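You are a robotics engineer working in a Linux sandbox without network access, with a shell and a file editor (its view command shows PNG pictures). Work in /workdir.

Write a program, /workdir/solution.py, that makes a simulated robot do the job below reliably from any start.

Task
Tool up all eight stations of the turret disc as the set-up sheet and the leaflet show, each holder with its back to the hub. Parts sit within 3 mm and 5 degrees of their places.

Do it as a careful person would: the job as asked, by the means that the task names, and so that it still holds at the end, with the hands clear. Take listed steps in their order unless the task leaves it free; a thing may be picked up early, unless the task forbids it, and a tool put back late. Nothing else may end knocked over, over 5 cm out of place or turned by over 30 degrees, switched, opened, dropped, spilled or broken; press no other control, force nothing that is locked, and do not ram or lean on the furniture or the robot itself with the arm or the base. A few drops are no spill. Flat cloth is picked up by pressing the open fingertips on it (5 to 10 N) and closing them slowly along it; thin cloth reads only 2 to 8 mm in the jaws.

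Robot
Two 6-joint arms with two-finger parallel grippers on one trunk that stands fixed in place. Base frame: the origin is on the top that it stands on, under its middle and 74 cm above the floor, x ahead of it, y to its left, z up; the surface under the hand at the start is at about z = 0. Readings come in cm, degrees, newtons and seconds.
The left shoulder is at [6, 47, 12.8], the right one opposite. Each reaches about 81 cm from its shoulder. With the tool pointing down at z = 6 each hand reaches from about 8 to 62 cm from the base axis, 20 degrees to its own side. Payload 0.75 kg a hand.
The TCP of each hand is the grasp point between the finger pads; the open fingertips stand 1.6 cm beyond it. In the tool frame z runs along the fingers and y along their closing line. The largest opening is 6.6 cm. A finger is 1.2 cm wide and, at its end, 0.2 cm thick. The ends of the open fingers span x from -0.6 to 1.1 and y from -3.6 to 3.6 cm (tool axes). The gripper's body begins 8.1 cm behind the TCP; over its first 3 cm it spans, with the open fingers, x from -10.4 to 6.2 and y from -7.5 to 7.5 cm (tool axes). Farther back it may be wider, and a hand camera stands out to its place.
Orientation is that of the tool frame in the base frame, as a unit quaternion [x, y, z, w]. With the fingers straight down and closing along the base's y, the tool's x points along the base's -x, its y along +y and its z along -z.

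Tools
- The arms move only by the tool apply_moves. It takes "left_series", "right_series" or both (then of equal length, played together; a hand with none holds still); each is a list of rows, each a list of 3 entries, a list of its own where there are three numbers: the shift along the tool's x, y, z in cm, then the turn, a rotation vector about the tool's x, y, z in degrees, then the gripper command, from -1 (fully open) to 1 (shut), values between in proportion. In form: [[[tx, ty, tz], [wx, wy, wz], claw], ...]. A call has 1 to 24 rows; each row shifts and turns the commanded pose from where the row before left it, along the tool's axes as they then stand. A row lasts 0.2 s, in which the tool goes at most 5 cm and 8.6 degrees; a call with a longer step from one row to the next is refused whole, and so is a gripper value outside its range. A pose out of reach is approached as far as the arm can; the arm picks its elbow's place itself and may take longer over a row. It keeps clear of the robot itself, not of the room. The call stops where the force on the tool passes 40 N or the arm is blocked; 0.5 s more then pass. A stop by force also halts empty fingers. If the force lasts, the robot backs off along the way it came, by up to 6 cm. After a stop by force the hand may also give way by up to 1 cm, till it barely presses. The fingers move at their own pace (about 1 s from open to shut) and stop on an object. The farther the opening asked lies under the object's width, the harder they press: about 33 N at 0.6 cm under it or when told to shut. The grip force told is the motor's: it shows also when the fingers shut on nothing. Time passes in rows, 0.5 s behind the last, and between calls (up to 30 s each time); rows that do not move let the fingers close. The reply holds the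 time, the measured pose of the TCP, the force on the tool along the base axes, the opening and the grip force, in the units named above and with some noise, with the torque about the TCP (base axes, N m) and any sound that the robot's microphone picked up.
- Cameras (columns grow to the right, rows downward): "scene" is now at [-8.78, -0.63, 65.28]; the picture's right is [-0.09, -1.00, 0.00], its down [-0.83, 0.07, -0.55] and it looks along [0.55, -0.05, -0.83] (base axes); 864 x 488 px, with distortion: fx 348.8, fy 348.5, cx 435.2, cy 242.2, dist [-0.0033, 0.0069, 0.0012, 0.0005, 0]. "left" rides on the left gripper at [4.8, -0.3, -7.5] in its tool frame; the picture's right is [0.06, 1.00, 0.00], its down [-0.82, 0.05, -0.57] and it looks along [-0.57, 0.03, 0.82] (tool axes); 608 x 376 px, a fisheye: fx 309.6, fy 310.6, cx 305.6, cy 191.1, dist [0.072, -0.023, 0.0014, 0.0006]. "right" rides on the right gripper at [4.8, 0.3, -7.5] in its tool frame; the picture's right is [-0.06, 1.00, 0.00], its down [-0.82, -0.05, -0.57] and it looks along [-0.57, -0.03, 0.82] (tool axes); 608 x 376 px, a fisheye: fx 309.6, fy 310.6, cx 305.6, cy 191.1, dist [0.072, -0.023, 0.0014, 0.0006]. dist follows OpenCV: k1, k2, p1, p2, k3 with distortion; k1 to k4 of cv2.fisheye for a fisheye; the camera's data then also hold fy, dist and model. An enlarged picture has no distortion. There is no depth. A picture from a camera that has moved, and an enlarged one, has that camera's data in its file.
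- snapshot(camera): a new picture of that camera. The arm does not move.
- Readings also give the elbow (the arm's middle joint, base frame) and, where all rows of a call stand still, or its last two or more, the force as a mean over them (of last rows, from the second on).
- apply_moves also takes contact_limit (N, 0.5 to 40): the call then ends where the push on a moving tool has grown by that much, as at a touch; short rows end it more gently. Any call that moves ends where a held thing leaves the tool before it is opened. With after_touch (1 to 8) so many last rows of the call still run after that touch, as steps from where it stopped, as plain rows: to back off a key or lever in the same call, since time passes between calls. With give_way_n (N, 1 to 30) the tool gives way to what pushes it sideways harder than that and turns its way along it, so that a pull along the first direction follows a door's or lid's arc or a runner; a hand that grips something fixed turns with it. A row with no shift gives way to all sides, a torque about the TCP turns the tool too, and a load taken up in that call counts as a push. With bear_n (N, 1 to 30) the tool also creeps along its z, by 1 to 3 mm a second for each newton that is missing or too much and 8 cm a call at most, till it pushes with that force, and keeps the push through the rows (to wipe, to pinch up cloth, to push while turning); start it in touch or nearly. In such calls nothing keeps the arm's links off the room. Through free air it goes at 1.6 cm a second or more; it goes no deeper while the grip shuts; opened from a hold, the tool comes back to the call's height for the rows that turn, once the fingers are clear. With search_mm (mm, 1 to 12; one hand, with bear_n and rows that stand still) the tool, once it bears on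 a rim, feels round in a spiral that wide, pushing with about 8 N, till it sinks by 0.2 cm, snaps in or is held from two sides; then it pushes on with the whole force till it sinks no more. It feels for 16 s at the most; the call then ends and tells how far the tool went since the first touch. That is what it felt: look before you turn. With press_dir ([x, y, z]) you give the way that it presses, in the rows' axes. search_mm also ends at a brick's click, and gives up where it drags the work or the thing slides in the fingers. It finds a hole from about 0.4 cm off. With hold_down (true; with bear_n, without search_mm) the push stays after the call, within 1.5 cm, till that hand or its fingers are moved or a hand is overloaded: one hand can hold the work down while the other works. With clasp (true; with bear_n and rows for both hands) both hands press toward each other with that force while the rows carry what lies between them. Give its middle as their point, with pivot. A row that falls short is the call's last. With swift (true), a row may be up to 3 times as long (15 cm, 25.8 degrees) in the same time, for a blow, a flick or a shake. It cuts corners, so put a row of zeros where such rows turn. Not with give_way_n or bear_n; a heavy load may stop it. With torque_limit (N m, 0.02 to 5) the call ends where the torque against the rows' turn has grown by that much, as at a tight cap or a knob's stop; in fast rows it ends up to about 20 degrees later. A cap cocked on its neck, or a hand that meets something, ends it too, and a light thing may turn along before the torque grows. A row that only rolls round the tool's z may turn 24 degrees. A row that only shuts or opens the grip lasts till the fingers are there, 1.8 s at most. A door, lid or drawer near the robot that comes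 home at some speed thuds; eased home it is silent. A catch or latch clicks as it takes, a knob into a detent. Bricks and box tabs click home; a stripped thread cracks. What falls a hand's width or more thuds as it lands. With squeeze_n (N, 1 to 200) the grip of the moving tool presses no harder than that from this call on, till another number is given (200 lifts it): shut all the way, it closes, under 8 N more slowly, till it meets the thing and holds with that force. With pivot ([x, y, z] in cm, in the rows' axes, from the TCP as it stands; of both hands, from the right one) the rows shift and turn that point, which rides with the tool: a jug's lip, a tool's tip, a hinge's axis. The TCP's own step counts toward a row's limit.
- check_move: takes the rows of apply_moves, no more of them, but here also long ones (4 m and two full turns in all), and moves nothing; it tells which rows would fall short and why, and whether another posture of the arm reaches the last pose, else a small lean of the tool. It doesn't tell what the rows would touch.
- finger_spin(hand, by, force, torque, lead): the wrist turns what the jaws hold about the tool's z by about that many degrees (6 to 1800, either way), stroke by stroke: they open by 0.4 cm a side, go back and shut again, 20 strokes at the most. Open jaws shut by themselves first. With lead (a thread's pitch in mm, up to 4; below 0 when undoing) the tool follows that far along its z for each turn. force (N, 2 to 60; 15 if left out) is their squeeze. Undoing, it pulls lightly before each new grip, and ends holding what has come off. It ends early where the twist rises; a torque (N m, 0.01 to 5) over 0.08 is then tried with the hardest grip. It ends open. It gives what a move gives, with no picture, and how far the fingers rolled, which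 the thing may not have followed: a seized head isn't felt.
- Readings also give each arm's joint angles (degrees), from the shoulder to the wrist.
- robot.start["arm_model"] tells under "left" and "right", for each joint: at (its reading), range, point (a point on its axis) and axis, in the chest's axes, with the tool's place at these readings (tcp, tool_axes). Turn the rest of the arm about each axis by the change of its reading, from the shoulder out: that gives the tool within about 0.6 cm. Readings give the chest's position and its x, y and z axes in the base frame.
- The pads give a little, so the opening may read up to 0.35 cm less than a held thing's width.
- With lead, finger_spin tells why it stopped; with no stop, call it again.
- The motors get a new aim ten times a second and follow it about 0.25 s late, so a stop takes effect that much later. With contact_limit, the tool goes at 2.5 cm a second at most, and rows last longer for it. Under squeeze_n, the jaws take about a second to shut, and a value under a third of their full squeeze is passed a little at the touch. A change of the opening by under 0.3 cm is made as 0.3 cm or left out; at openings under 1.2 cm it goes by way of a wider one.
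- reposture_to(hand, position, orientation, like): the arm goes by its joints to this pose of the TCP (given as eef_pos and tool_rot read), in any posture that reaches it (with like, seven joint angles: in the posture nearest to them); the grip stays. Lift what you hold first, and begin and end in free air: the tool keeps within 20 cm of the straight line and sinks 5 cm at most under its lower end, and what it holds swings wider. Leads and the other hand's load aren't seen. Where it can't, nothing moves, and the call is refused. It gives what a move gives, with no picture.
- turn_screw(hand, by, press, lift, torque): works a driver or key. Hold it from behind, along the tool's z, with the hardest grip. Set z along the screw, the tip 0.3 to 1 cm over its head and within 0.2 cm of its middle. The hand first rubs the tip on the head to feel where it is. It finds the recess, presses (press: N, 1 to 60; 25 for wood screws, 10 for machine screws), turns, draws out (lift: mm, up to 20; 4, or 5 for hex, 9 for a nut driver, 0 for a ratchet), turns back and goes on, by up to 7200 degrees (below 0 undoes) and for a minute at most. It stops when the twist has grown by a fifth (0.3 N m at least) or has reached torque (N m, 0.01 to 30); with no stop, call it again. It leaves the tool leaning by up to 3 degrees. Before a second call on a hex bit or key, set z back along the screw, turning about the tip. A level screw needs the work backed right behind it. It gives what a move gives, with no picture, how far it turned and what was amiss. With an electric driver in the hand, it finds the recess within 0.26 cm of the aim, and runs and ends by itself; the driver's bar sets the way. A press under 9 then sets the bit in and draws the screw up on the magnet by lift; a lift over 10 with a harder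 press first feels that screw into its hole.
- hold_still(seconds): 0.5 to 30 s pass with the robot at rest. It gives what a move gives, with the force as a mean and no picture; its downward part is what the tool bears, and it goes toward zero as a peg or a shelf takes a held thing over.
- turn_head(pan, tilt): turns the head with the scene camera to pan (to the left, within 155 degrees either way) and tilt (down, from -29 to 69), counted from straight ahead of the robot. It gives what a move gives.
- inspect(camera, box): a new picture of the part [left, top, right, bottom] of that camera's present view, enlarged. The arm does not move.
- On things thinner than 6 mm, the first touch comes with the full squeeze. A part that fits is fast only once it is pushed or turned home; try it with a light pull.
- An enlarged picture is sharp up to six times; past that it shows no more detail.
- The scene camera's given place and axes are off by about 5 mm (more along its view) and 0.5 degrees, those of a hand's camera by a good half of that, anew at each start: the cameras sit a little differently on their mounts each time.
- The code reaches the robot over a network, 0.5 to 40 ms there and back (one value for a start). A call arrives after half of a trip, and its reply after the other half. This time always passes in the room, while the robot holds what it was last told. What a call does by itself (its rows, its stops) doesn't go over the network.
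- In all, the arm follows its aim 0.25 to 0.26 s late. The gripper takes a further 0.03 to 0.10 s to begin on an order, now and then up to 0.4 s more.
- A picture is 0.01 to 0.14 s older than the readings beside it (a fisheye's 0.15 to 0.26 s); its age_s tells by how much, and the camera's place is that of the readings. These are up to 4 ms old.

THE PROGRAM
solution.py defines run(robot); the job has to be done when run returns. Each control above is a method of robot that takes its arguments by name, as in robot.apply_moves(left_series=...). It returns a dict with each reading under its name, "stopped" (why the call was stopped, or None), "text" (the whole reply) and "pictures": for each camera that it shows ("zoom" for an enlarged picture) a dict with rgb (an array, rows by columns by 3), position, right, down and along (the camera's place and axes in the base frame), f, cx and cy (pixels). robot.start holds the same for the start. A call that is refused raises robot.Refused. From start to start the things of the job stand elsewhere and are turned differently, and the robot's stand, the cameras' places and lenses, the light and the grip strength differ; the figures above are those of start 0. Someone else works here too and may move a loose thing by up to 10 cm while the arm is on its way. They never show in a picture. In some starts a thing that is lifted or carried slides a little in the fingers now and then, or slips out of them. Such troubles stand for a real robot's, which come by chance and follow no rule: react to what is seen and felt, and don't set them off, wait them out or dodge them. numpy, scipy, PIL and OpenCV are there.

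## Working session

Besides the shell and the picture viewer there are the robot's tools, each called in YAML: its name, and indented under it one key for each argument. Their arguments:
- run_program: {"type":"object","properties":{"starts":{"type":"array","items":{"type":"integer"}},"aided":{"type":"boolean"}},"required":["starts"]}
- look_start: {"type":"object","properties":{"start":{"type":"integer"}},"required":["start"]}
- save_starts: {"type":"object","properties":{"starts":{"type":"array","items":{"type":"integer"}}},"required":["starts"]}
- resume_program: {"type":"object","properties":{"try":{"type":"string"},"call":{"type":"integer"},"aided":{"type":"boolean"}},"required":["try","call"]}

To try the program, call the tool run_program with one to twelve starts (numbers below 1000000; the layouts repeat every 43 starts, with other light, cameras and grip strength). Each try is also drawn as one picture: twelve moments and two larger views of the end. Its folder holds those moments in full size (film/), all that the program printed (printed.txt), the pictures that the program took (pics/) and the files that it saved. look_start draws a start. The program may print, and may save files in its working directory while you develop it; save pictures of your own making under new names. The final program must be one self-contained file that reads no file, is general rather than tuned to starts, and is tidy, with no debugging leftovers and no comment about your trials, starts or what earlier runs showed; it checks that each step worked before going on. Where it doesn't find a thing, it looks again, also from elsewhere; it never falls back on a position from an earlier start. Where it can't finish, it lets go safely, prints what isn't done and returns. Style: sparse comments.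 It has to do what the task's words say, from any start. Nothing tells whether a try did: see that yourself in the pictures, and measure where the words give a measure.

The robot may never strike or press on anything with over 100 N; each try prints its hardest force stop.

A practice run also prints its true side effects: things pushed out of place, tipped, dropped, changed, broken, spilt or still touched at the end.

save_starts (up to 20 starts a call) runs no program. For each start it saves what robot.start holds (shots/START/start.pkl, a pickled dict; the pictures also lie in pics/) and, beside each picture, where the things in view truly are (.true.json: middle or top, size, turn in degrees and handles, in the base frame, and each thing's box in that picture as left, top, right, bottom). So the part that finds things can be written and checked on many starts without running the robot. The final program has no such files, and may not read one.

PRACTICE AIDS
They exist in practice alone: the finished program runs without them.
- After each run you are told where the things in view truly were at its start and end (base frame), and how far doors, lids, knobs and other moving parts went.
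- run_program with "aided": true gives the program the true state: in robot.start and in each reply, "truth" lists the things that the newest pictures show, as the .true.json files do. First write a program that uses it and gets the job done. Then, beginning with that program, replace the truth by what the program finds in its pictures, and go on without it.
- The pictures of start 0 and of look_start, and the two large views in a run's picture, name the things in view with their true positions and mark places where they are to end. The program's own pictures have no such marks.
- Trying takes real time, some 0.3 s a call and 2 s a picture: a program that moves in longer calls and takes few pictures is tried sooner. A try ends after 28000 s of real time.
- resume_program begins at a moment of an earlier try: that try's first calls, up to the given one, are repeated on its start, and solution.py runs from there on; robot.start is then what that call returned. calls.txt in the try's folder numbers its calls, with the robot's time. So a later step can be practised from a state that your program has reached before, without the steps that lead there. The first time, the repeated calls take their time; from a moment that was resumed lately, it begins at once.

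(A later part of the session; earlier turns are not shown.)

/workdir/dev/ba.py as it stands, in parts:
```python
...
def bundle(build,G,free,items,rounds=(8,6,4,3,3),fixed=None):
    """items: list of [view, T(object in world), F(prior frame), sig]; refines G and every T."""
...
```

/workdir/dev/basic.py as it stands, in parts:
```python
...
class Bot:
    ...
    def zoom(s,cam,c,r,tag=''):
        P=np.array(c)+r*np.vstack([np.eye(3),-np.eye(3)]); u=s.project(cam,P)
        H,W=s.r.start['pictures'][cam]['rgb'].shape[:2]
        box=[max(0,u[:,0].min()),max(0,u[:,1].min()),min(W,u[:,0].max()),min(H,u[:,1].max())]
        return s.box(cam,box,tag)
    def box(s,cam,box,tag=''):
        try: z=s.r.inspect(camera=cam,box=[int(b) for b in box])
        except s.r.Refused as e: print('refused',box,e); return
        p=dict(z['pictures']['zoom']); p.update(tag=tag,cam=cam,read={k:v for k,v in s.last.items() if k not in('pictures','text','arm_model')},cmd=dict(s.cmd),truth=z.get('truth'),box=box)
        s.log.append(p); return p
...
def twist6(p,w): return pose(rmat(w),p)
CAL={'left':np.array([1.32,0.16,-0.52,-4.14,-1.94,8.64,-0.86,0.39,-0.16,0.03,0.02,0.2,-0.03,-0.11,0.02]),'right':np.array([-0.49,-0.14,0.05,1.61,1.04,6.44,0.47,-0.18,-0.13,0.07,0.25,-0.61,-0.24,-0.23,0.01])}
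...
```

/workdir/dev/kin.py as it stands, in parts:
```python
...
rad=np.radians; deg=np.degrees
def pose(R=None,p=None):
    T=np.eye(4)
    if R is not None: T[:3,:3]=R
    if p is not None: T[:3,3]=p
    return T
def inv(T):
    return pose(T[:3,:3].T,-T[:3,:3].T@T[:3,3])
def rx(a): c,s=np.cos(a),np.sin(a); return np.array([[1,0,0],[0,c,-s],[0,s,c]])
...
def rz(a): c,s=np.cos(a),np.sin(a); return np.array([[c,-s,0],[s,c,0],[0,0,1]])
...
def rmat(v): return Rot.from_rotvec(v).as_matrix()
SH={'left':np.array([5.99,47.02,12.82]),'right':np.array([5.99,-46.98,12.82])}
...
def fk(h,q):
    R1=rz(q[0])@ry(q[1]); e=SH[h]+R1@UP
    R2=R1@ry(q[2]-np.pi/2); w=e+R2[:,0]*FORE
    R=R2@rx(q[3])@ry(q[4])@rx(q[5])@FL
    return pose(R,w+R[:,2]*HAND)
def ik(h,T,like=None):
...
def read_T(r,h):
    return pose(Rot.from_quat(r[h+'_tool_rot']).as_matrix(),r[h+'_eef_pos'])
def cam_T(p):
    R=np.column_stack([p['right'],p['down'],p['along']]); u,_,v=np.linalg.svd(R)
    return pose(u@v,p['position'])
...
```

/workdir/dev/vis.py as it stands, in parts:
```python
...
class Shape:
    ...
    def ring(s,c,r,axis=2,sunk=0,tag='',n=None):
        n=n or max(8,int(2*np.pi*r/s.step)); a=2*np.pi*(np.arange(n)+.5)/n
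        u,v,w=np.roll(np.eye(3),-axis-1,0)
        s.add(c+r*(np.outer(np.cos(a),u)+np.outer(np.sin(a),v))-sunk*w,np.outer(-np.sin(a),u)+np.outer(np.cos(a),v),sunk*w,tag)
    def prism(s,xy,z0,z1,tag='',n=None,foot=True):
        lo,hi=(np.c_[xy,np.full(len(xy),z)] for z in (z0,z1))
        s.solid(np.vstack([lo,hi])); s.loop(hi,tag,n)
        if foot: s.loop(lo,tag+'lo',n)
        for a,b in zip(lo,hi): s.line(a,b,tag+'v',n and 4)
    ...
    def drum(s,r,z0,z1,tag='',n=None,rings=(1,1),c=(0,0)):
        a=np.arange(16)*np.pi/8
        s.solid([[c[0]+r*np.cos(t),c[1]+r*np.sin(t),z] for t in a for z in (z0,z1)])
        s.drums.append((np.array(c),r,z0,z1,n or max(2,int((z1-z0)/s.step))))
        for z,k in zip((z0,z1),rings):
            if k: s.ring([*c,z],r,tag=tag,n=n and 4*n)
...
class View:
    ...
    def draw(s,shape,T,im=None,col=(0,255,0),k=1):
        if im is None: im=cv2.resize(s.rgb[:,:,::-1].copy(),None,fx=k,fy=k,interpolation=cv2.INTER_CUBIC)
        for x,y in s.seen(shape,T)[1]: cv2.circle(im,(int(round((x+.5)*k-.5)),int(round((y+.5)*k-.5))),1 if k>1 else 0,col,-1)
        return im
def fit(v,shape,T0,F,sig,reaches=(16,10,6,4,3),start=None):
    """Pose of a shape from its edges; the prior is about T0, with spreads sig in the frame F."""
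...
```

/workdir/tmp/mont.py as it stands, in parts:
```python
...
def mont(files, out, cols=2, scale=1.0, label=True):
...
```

View /workdir/tmp/b.png

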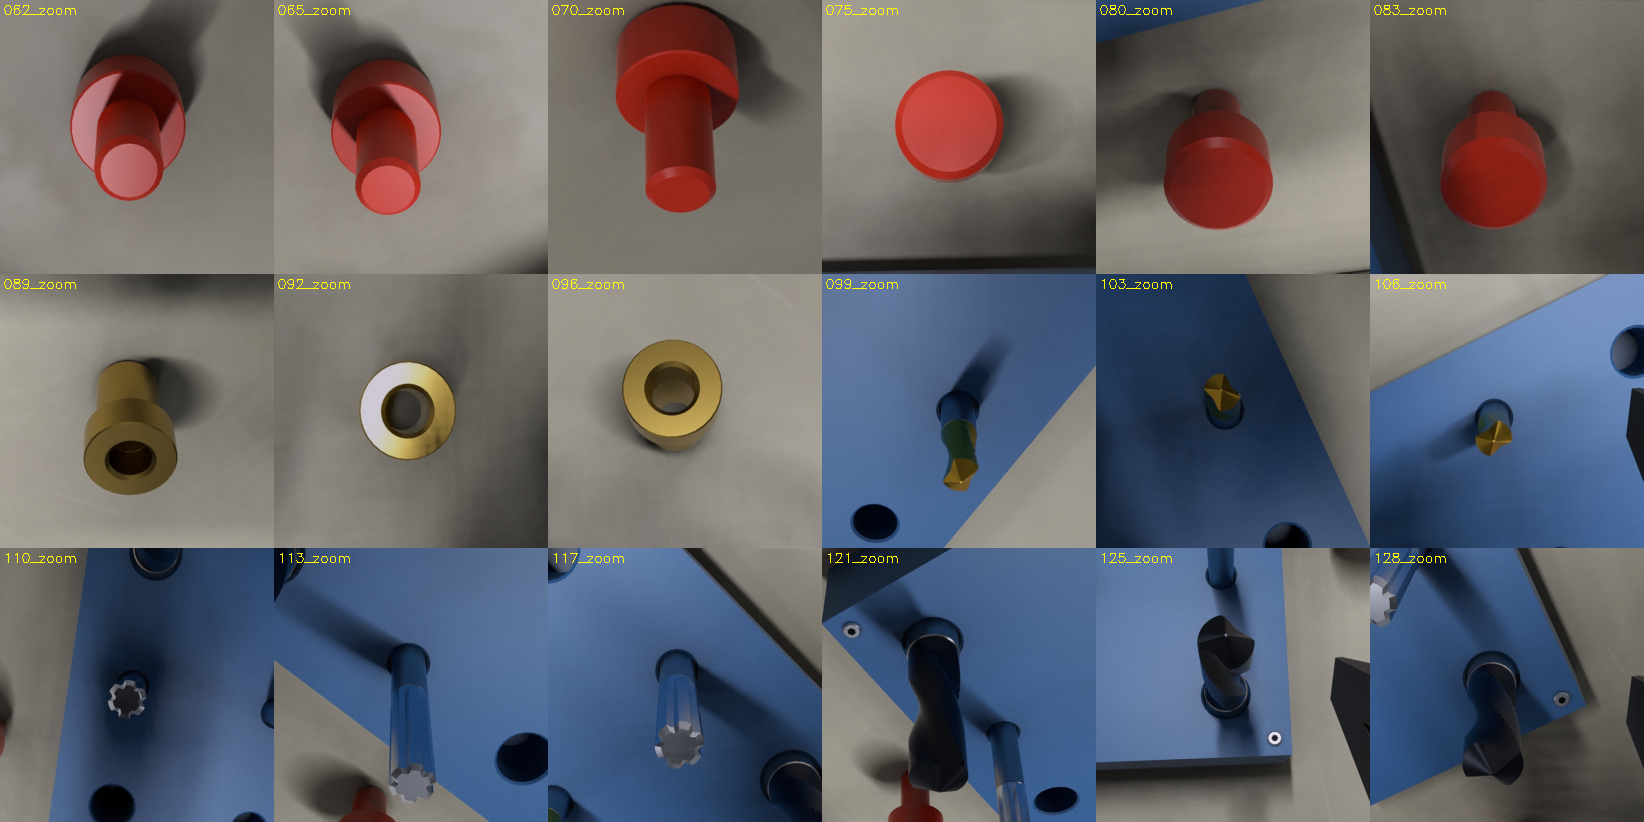

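```bash
cd /workdir/dev; cat > geo_parts.py <<'E'
from vis import *
from ba import bundle
from basic import CAL, twist6
import pickle,sys,json,glob
sys.path.insert(0,'../tmp'); from mont import mont
st=pickle.load(open('../shots/0/start.pkl','rb'))
M={h:inv(read_T(st,h))@cam_T(st['pictures'][h]) for h in SH}
F=sorted(glob.glob('../runs/008_start0/pics/*zoom.png'))
def load(i,h):
    p=json.load(open(F[i][:-3]+'json')); p['rgb']=cv2.imread(F[i])[:,:,::-1]
    x=CAL[h]; q=ik(h,cam_T(p)@inv(M[h]))[0]
    return View(p,pose(None,x[6:9])@fk(h,q+rad(x[:6]))@twist6(x[9:12],rad(x[12:15]))@M[h])
def black(g,fast=False):
    s=Shape(0.2,fast); g=type('G',(),g)
    s.box(g.x0,g.x1,-g.y,g.y,g.z0,g.z1,n=14); s.box(2.6,g.bx,-g.by,g.by,g.bz0,g.bz1,n=8)
    s.prism(np.array([[g.ix0,0],[g.ix,g.iy],[g.ix1,0],[g.ix,-g.iy]]),g.bz1,g.iz,n=5)
    s.drum(g.r,g.sz,0,n=10,rings=(1,1))
    for x in (g.s0,g.s1): s.ring([x,0,g.sh],g.sr,n=16); s.ring([x,0,g.sh],g.si,n=10)
    return s
GB=dict(x0=-1.77,x1=2.57,y=1.77,z0=0.03,z1=2.97,bx=5.3,by=.55,bz0=1.2,bz1=2.3,ix0=4.5,ix=5.15,ix1=5.8,iy=.48,iz=2.65,r=.8,sz=-2.85,s0=-.45,s1=1.3,sh=3.1,sr=.42,si=.19)
def silver(g,fast=False):
    s=Shape(0.2,fast); g=type('G',(),g)
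    s.box(-1.8,2.6,-g.y,g.y,0,g.z1,n=14); s.drum(.8,-2.85,0,n=10)
    s.ring([g.bx,0,g.z1],g.br,n=30); s.ring([g.bx,0,g.z1],g.bi,sunk=g.bs,n=30)
    for z in (g.s0,g.s1): s.ring([g.sx,0,z],g.sr,axis=0,n=16); s.ring([g.sx,0,z],g.si,axis=0,n=10)
    return s
GS=dict(y=1.8,z1=3.6,bx=.4,br=1.18,bi=1.03,bs=.15,s0=1.3,s1=2.5,sx=2.7,sr=.42,si=.19)
def stopper(g,fast=False):
    s=Shape(0.2,fast); g=type('G',(),g)
    s.drum(g.R,g.h0,g.h,n=8); s.ring([0,0,1.8],g.Rt,n=30); s.drum(g.r,g.sz,0,n=10); s.ring([0,0,-3],g.rb,n=20)
    return s
GR=dict(R=1.5,h0=0.0,h=1.65,Rt=1.35,r=.8,sz=-2.85,rb=.65)
def sleeve(g,fast=False):
    s=Shape(0.2,fast); g=type('G',(),g)
    s.drum(g.R,g.h0,1.3,n=8); s.drum(g.r,g.sz,g.h0,n=10); s.ring([0,0,1.3],g.bo,n=30); s.ring([0,0,1.3],g.bi,sunk=g.bs,n=30)
    return s
GV=dict(R=1.35,h0=0,r=1.0,sz=-2.35,bo=.77,bi=.63,bs=.15)
def at(c,R,mid): return pose(R,np.array(c)-R@np.array(mid))
if __name__=='__main__':
    mb=[2.0,0,0]
    P0=at([7.6,22.1,1.8],rz(rad(-159))@rx(rad(90)),mb); P0b=at([7.6,22.1,1.8],rz(rad(-159))@rx(rad(-90)),mb); P1=pose(rz(rad(-90)),[30,20,3.6])
    v=load(5,'left'); S=black(GB)
    P0=max((P0,P0b),key=lambda P:fit(v,S,P,P,[.3]*3+[.03]*3,(20,12,8,4))[1]); print(P0.round(2))
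    cand=[at([45.4,26.8,1.3],rz(rad(-84+d))@rmat(rad(42)*np.array([np.cos(a),np.sin(a),0])),mb) for a in np.arange(24)*np.pi/12 for d in range(-20,21,10)]
    v=load(11,'left'); P2=max((fit(v,S,P,P,[.3]*3+[.1]*3,(30,20,12,8,4))[:2] for P in cand),key=lambda x:x[1])[0]; print(P2.round(3))
    items=[]
    for i,P in [(5,P0),(6,P0),(7,P0),(8,P1),(9,P1),(10,P1),(11,P2),(12,P2),(13,P2),(35,P1),(36,P1)]:
        v=load(i,'left'); T=fit(v,S,P,P,[.3]*3+[.03]*3,(24,16,12,8,4))[0]; items.append([v,T,T,[.3]*3+[.03]*3])
    G=bundle(black,GB,[k for k in GB if k not in('x0','x1','z1')],items,(12,10,8,6,4,4,3))
    for it in items: print(it[1][:3,3].round(2),it[1][2,:3].round(3))
    ims=[it[0].draw(black(G),it[1]) for it in items[::2]]
    P=pose(rz(rad(-90)),[30,29.5,3.6]); S=silver(GS); items=[]
    L=pickle.load(open('../runs/007_start0/log.pkl','rb'))
    for v,P in [(load(i,'left'),P) for i in (14,15,16)]+[(View(L[4],pose(None,[0,-.8,0])@cam_T(L[4])),P),(View(L[3],pose(None,[0,-.8,0])@cam_T(L[3])),at([8.1,33.1,3.3],rz(rad(-87)),[.4,0,.3]))]:
        T=fit(v,S,P,P,[.3]*3+[.02]*3,(24,16,12,8,4))[0]; items.append([v,T,T,[.3]*3+[.01]*3])
    G=bundle(silver,GS,[k for k in GS if k not in('z1',)],items,(12,10,8,6,4,4,3)); ims+=[it[0].draw(silver(G),it[1])[:,-700:][:,:608] for it in items[::2]]
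    for bld,G0,lst in ((stopper,GR,[(i,pose(rx(np.pi),[28.9,-56.4,1.8])) for i in (17,18,19)]+[(i,pose(None,[39.8,-35,3])) for i in (20,21,22)]),(sleeve,GV,[(i,pose(None,[14,-26.9,2.5])) for i in (23,24,25)])):
        S=bld(G0); items=[]
        for i,P in lst:
            v=load(i,'right'); T=fit(v,S,P,P,[.3,.3,.05]+[.003]*3,(24,16,12,8,4))[0]; items.append([v,T,T,[.3,.3,.02]+[.002]*3]); print((T-P)[:3,3].round(2))
        G=bundle(bld,G0,[k for k in G0 if k!='R'],items,(12,10,8,6,4,4,3)); ims+=[it[0].draw(bld(G),it[1]) for it in items[::3]]
    mont(ims,'../tmp/a.png',4,0.75)
E
python3 geo_parts.py | grep -v "^[0-9]* 0\.[0-9]*$" | sed 's/np.float64//g'
```

```text
[[-0.93  0.   -0.36  9.47]
 [-0.36 -0.    0.93 22.82]
 [ 0.    1.    0.    1.8 ]
 [ 0.    0.    0.    1.  ]]
[[ 9.0000e-02  9.9400e-01  5.4000e-02  4.5489e+01]
 [-7.0300e-01  1.0200e-01 -7.0300e-01  2.8325e+01]
 [-7.0500e-01  2.6000e-02  7.0900e-01  2.6680e+00]
 [ 0.0000e+00  0.0000e+00  0.0000e+00  1.0000e+00]]
{'y': ((1.787), 0.002), 'z0': ((0.061), 0.004), 'bx': ((5.225), 0.006), 'by': ((0.584), 0.002), 'bz0': ((1.127), 0.005), 'bz1': ((2.318), 0.005), 'ix0': ((4.448), 0.006), 'ix': ((5.045), 0.006), 'ix1': ((5.831), 0.007), 'iy': ((0.494), 0.004), 'iz': ((2.663), 0.005), 'r': ((0.803), 0.003), 'sz': ((-2.878), 0.007), 's0': ((-0.435), 0.004), 's1': ((1.374), 0.004), 'sh': ((3.16), 0.003), 'sr': ((0.432), 0.002), 'si': ((0.175), 0.003)}
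[ 9.62 22.76  1.61] [ 0.006  1.    -0.02 ]
[ 9.56 22.63  1.56] [-0.015  1.    -0.027]
[ 9.44 22.64  1.65] [-0.01   1.    -0.019]
[29.99 19.91  3.56] [-0.003 -0.029  1.   ]
[29.94 20.15  3.44] [-0.028  0.001  1.   ]
[30.15 20.15  3.32] [0.016 0.018 1.   ]
[45.51 28.36  2.58] [-0.694  0.022  0.719]
[45.47 28.37  2.62] [-0.698  0.009  0.716]
[45.29 28.52  2.52] [-0.672  0.012  0.741]
[29.84 20.12  3.48] [-0.02  -0.038  0.999]
[29.98 20.03  3.44] [-0.001  0.002  1.   ]
{'y': ((1.786), 0.002), 'bx': ((0.317), 0.003), 'br': ((1.15), 0.002), 'bi': ((1.029), 0.002), 'bs': ((0.1), 0.009), 's0': ((1.339), 0.018), 's1': ((2.631), 0.015), 'sx': ((2.727), 0.005), 'sr': ((0.348), 0.01), 'si': ((0.171), 0.01)}
[0.18 0.12 0.  ]
[ 0.28  0.02 -0.01]
[-0.    0.08 -0.01]
[-0.    0.12 -0.  ]
[ 0.05 -0.08 -0.02]
[-0.07  0.04 -0.02]
{'h0': ((0.051), 0.006), 'h': ((1.603), 0.006), 'Rt': ((1.3), 0.002), 'r': ((0.799), 0.001), 'sz': ((-2.846), 0.005), 'rb': ((0.653), 0.002)}
[ 0.01  0.15 -0.02]
[ 0.06  0.13 -0.02]
[ 0.15  0.01 -0.02]
{'h0': ((0.138), 0.013), 'r': ((0.986), 0.006), 'sz': ((-2.417), 0.021), 'bo': ((0.742), 0.002), 'bi': ((0.626), 0.002), 'bs': ((0.131), 0.008)}
```

View /workdir/tmp/a.png

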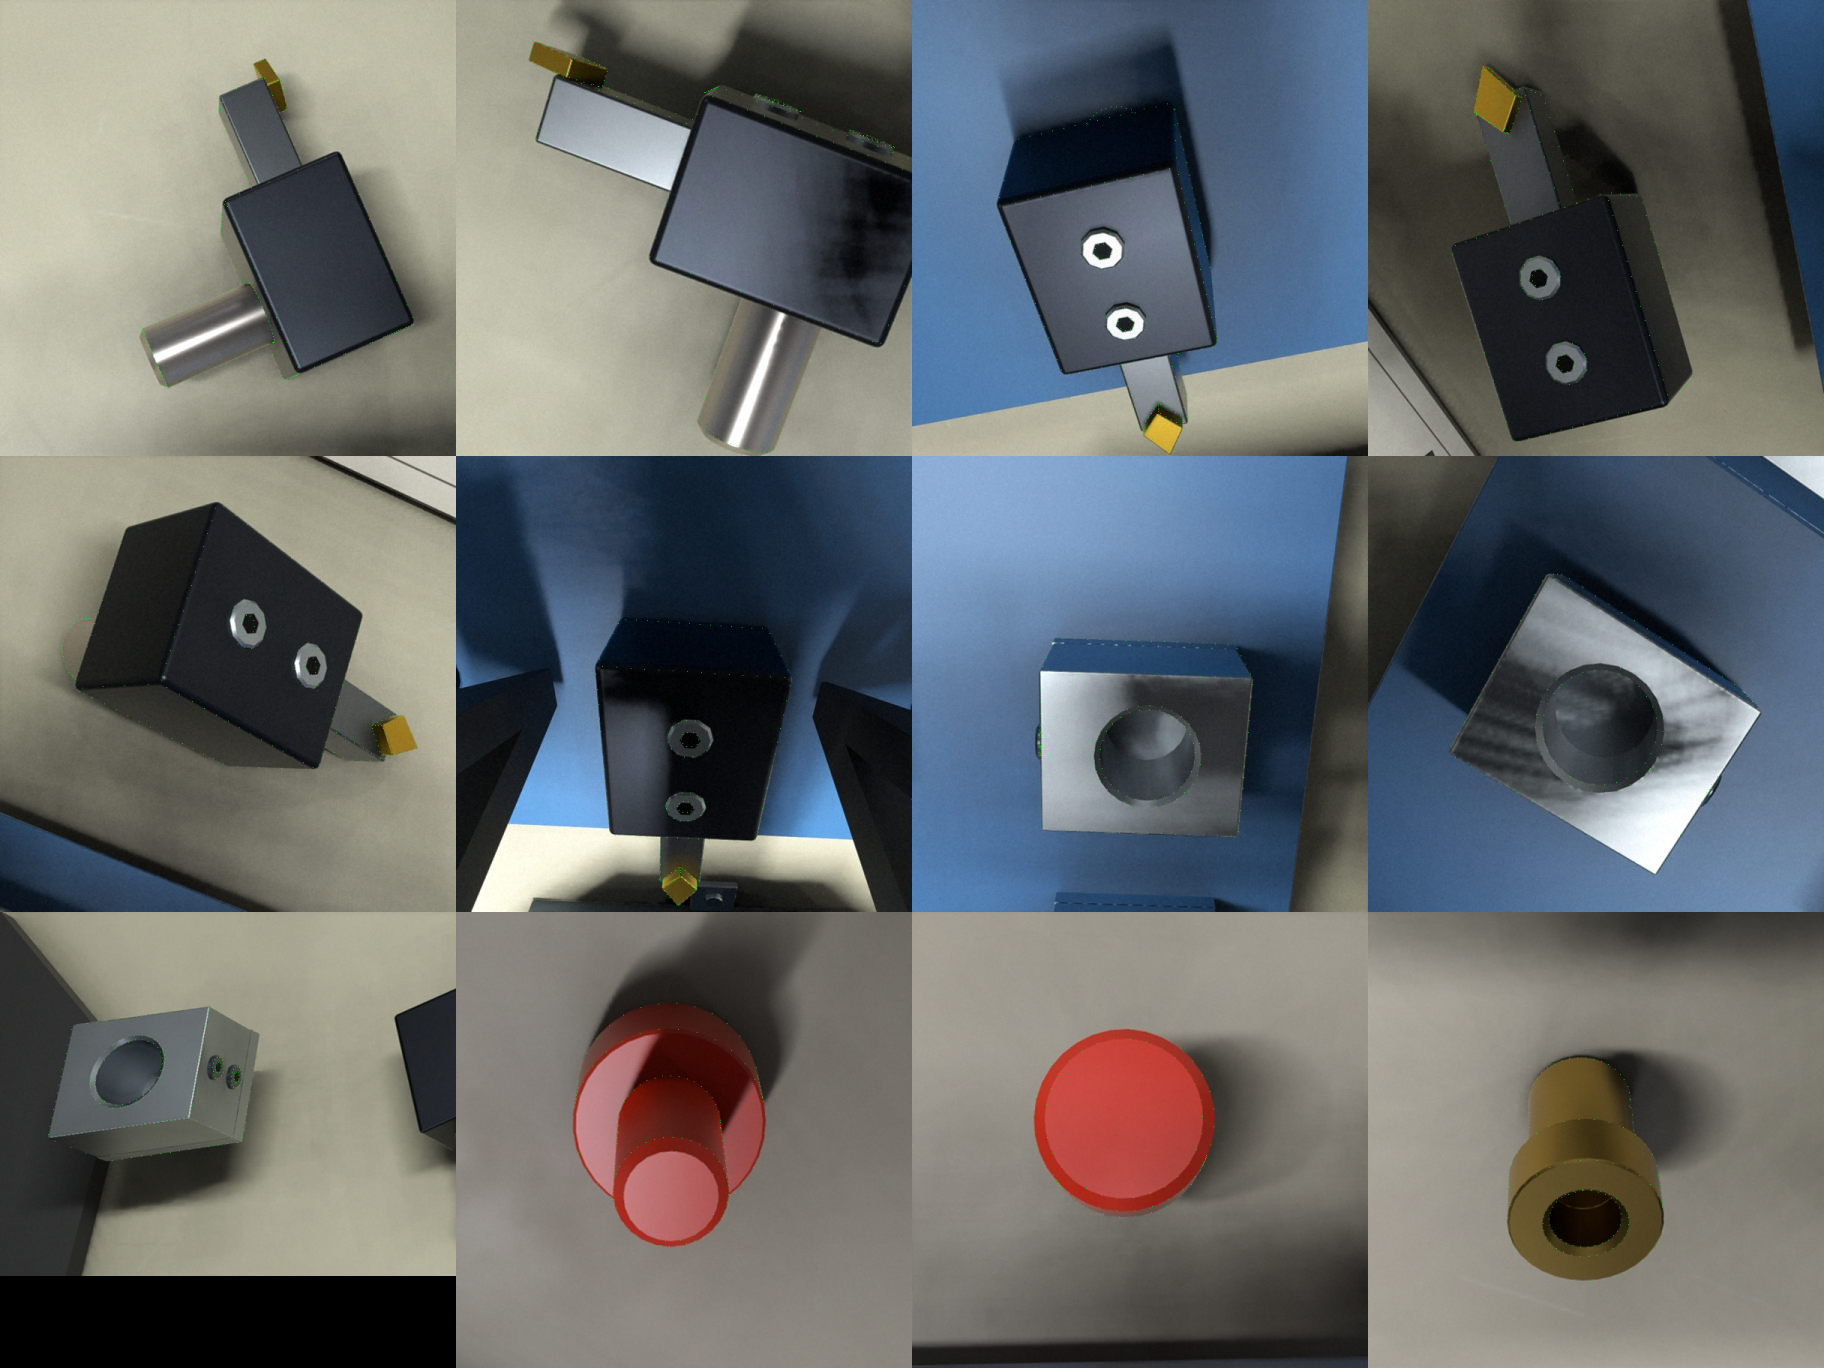

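```bash
cd /workdir; ls; ls dev tmp runs | head -100; cat dev/kin.py; cat dev/basic.py
```

```text
dev
pics
runs
shots
solution.py
start0
tmp
dev:
__pycache__
armerr.py
ba.py
basic.py
calfit.py
geo_fix.py
geo_fix2.py
geo_parts.py
kin.py
vis.py

runs:
002_start1
005_start0
006_start0
007_start0
008_start0

tmp:
G2.pkl
a.png
b.png
cal7.pkl
cams7.pkl
m0.png
m1.png
mont.py
sheets.py
tr.py
import numpy as np
from scipy.spatial.transform import Rotation as Rot
rad=np.radians; deg=np.degrees
def pose(R=None,p=None):
    T=np.eye(4)
    if R is not None: T[:3,:3]=R
    if p is not None: T[:3,3]=p
    return T
def inv(T):
    return pose(T[:3,:3].T,-T[:3,:3].T@T[:3,3])
def rx(a): c,s=np.cos(a),np.sin(a); return np.array([[1,0,0],[0,c,-s],[0,s,c]])
def ry(a): c,s=np.cos(a),np.sin(a); return np.array([[c,0,s],[0,1,0],[-s,0,c]])
def rz(a): c,s=np.cos(a),np.sin(a); return np.array([[c,-s,0],[s,c,0],[0,0,1]])
def rvec(R): return Rot.from_matrix(R).as_rotvec()
def rmat(v): return Rot.from_rotvec(v).as_matrix()
SH={'left':np.array([5.99,47.02,12.82]),'right':np.array([5.99,-46.98,12.82])}
SIGN={'left':np.array([-1,1,1,-1,1,-1]),'right':np.ones(6)}
UP=np.array([5.955,0,30.0]); FORE=30.0; HAND=19.97
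FL=ry(np.pi/2)@np.eye(3)   # tool axes in the wrist frame: z along x
def fk(h,q):
    R1=rz(q[0])@ry(q[1]); e=SH[h]+R1@UP
    R2=R1@ry(q[2]-np.pi/2); w=e+R2[:,0]*FORE
    R=R2@rx(q[3])@ry(q[4])@rx(q[5])@FL
    return pose(R,w+R[:,2]*HAND)
def ik(h,T,like=None):
    w=T[:3,3]-T[:3,2]*HAND-SH[h]
    a=np.arctan2(w[1],w[0]); r=np.hypot(w[0],w[1]); L=np.linalg.norm(UP); d=np.hypot(r,w[2])
    if d>L+FORE or d<5: return []
    el=np.arctan2(w[2],r)+np.arccos((L*L+d*d-FORE**2)/(2*L*d))
    q1=np.arctan2(UP[2],UP[0])-el
    fo=np.arctan2(w[2]-L*np.sin(el),r-L*np.cos(el))
    q2=-fo-q1+np.pi/2
    M=(rz(a)@ry(-fo)).T@T[:3,:3]@FL.T
    b=np.arccos(np.clip(M[0,0],-1,1))
    out=[]
    for s in (1,-1):
        out.append(np.array([a,q1,q2,np.arctan2(s*M[1,0],-s*M[2,0]),s*b,np.arctan2(s*M[0,1],s*M[0,2])]))
    if like is not None: out.sort(key=lambda q:np.abs(q-like).sum())
    return out
def read_q(r,h):
    return rad(np.delete(r[h+'_joint angles'],2))*SIGN[h]
def read_T(r,h):
    return pose(Rot.from_quat(r[h+'_tool_rot']).as_matrix(),r[h+'_eef_pos'])
def cam_T(p):
    R=np.column_stack([p['right'],p['down'],p['along']]); u,_,v=np.linalg.svd(R)
    return pose(u@v,p['position'])
if __name__=='__main__':
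    import pickle
    np.set_printoptions(precision=3,suppress=True,linewidth=160)
    for i in range(0,43,4):
        d=pickle.load(open(f'/workdir/shots/{i}/start.pkl','rb'))
        for h in SH:
            q=read_q(d,h); T=read_T(d,h); E=inv(T)@fk(h,q); C=inv(T)@cam_T(d['pictures'][h])
            print(i,h,d['chest position'],E[:3,3],deg(rvec(E[:3,:3])),deg(ik(h,T,q)[0]-q),C[:3,3],deg(rvec(C[:3,:3])))
from kin import *
import pickle, time
LIM=rad([[-170,170],[-100,68],[4,175],[-170,170],[-100,122],[-170,170]])
def ok(q): return np.all(q>LIM[:,0]) and np.all(q<LIM[:,1])
def down(yaw,lean=0):
    return rz(rad(yaw))@np.diag([-1.,1,-1])@ry(rad(lean))
class Bot:
    def __init__(s,robot):
        s.r=robot; s.last=robot.start; s.cmd={h:read_T(s.last,h) for h in SH}; s.grip={h:-1 for h in SH}
        s.cam={h:inv(read_T(s.last,h))@cam_T(s.last['pictures'][h]) for h in SH}
        s.log=[]
    def rows(s,h,Ts):
        out=[];P=s.cmd[h]
        for T in Ts:
            D=inv(P)@T; out.append([D[:3,3].tolist(),deg(rvec(D[:3,:3])).tolist(),s.grip[h]]); P=T
        return out
    def play(s,h,Ts,**kw):
        for i in range(0,len(Ts),24):
            s.last=s.r.apply_moves(**{h+'_series':s.rows(h,Ts[i:i+24])},**kw); s.cmd[h]=Ts[i:i+24][-1]
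            if s.last['stopped']: print('STOP',s.last['stopped']); break
        return s.last
    def q(s,h): return ik(h,s.cmd[h],read_q(s.last,h))[0]
    def goto(s,h,T,**kw):
        q0=s.q(h); c=[q for q in ik(h,T,q0) if ok(q)]
        if not c: print('no ik',T[:3,3]); return None
        q1=c[0]; n=1
        while True:
            Ts=[fk(h,q0+(q1-q0)*k/n) for k in range(n+1)]
            if all(np.linalg.norm((inv(a)@b)[:3,3])<3.5 and np.linalg.norm(rvec((inv(a)@b)[:3,:3]))<rad(8) for a,b in zip(Ts,Ts[1:])): break
            n+=1
        return s.play(h,Ts[1:]+Ts[-1:],**kw)
    def line(s,h,T,step=1.5,**kw):
        A=s.cmd[h]; w=rvec(A[:3,:3].T@T[:3,:3]); d=T[:3,3]-A[:3,3]
        n=int(max(np.linalg.norm(d)/step,deg(np.linalg.norm(w))/6))+1
        return s.play(h,[pose(A[:3,:3]@rmat(w*k/n),A[:3,3]+d*k/n) for k in range(1,n+1)],**kw)
    def setgrip(s,h,g,**kw):
        s.grip[h]=g; return s.play(h,[s.cmd[h]],**kw)
    def project(s,cam,P):
        p=s.r.start['pictures'][cam]
        C=cam_T(p) if cam=='scene' else read_T(s.last,cam)@s.cam[cam]
        X=(np.atleast_2d(P)-C[:3,3])@C[:3,:3]
        if p['model']=='fisheye':
            r=np.hypot(X[:,0],X[:,1])+1e-9; t=np.arctan2(r,X[:,2]); k=p['dist']
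            d=t*(1+k[0]*t**2+k[1]*t**4+k[2]*t**6+k[3]*t**8)/r
        else: d=1/X[:,2]
        return np.c_[X[:,0]*d*p['f']+p['cx'],X[:,1]*d*p['fy']+p['cy']]
    def zoom(s,cam,c,r,tag=''):
        P=np.array(c)+r*np.vstack([np.eye(3),-np.eye(3)]); u=s.project(cam,P)
        H,W=s.r.start['pictures'][cam]['rgb'].shape[:2]
        box=[max(0,u[:,0].min()),max(0,u[:,1].min()),min(W,u[:,0].max()),min(H,u[:,1].max())]
        return s.box(cam,box,tag)
    def box(s,cam,box,tag=''):
        try: z=s.r.inspect(camera=cam,box=[int(b) for b in box])
        except s.r.Refused as e: print('refused',box,e); return
        p=dict(z['pictures']['zoom']); p.update(tag=tag,cam=cam,read={k:v for k,v in s.last.items() if k not in('pictures','text','arm_model')},cmd=dict(s.cmd),truth=z.get('truth'),box=box)
        s.log.append(p); return p
    def save(s): pickle.dump(s.log,open('log.pkl','wb'))
    def view(s,h,c,yaw,lean,dist,off=12):
        R=down(yaw,lean); a=rad(35-off); d=R@np.array([-np.sin(a),0,np.cos(a)])
        return pose(R,np.array(c)-d*dist-R@s.cam[h][:3,3])
def twist6(p,w): return pose(rmat(w),p)
CAL={'left':np.array([1.32,0.16,-0.52,-4.14,-1.94,8.64,-0.86,0.39,-0.16,0.03,0.02,0.2,-0.03,-0.11,0.02]),'right':np.array([-0.49,-0.14,0.05,1.61,1.04,6.44,0.47,-0.18,-0.13,0.07,0.25,-0.61,-0.24,-0.23,0.01])}
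class Bot2(Bot):
    def play(s,h,Ts,**kw):
        for i in range(0,len(Ts),24):
            s.last=s.r.apply_moves(**{h+'_series':s.rows(h,Ts[i:i+24])},**kw); s.cmd[h]=Ts[i:i+24][-1]
            ex={k:v for k,v in s.last.items() if 'out of reach' in k}
            if s.last['stopped'] or ex:
                print('STOP',s.last['stopped'],ex); s.cmd[h]=read_T(s.last,h); break
        s.trace.append((h,s.cmd[h],{k:v for k,v in s.last.items() if k not in('pictures','text','truth')},kw))
        return s.last
    trace=[]
    def true(s,h):
        x=CAL[h]; return pose(None,x[6:9])@fk(h,read_q(s.last,h)+rad(x[:6]))
    def raw(s,h,T):
        x=CAL[h]; c=[q for q in ik(h,pose(None,-x[6:9])@T,read_q(s.last,h)) if ok(q-rad(x[:6]))]
        return fk(h,c[0]-rad(x[:6])) if c else None
    def go(s,h,T):
        R=s.raw(h,T)
        if R is None: print('no ik',T[:3,3]); return
        return s.goto(h,R)
    def servo(s,h,T,n=5,say=True):
        qd=ik(h,s.raw(h,T),read_q(s.last,h))[0]
        for k in range(n):
            e=qd-read_q(s.last,h); E=T@inv(s.true(h))
            d=T[:3,3]-s.true(h)[:3,3]
            if say: print(' servo',d.round(2),deg(e).round(1))
            if np.linalg.norm(d)<0.08 and deg(np.abs(e)).max()<0.5: break
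            s.play(h,[fk(h,s.q(h)+np.clip(e,-.02,.02))])
    def project(s,cam,P):
        if cam=='scene': return Bot.project(s,cam,P)
        return Bot.project(s,cam,np.atleast_2d(P)@(read_T(s.last,cam)@inv(s.true(cam)))[:3,:3].T+(read_T(s.last,cam)@inv(s.true(cam)))[:3,3])
    def save(s): pickle.dump(s.log,open('log.pkl','wb')); pickle.dump(s.trace,open('trace.pkl','wb'))
```

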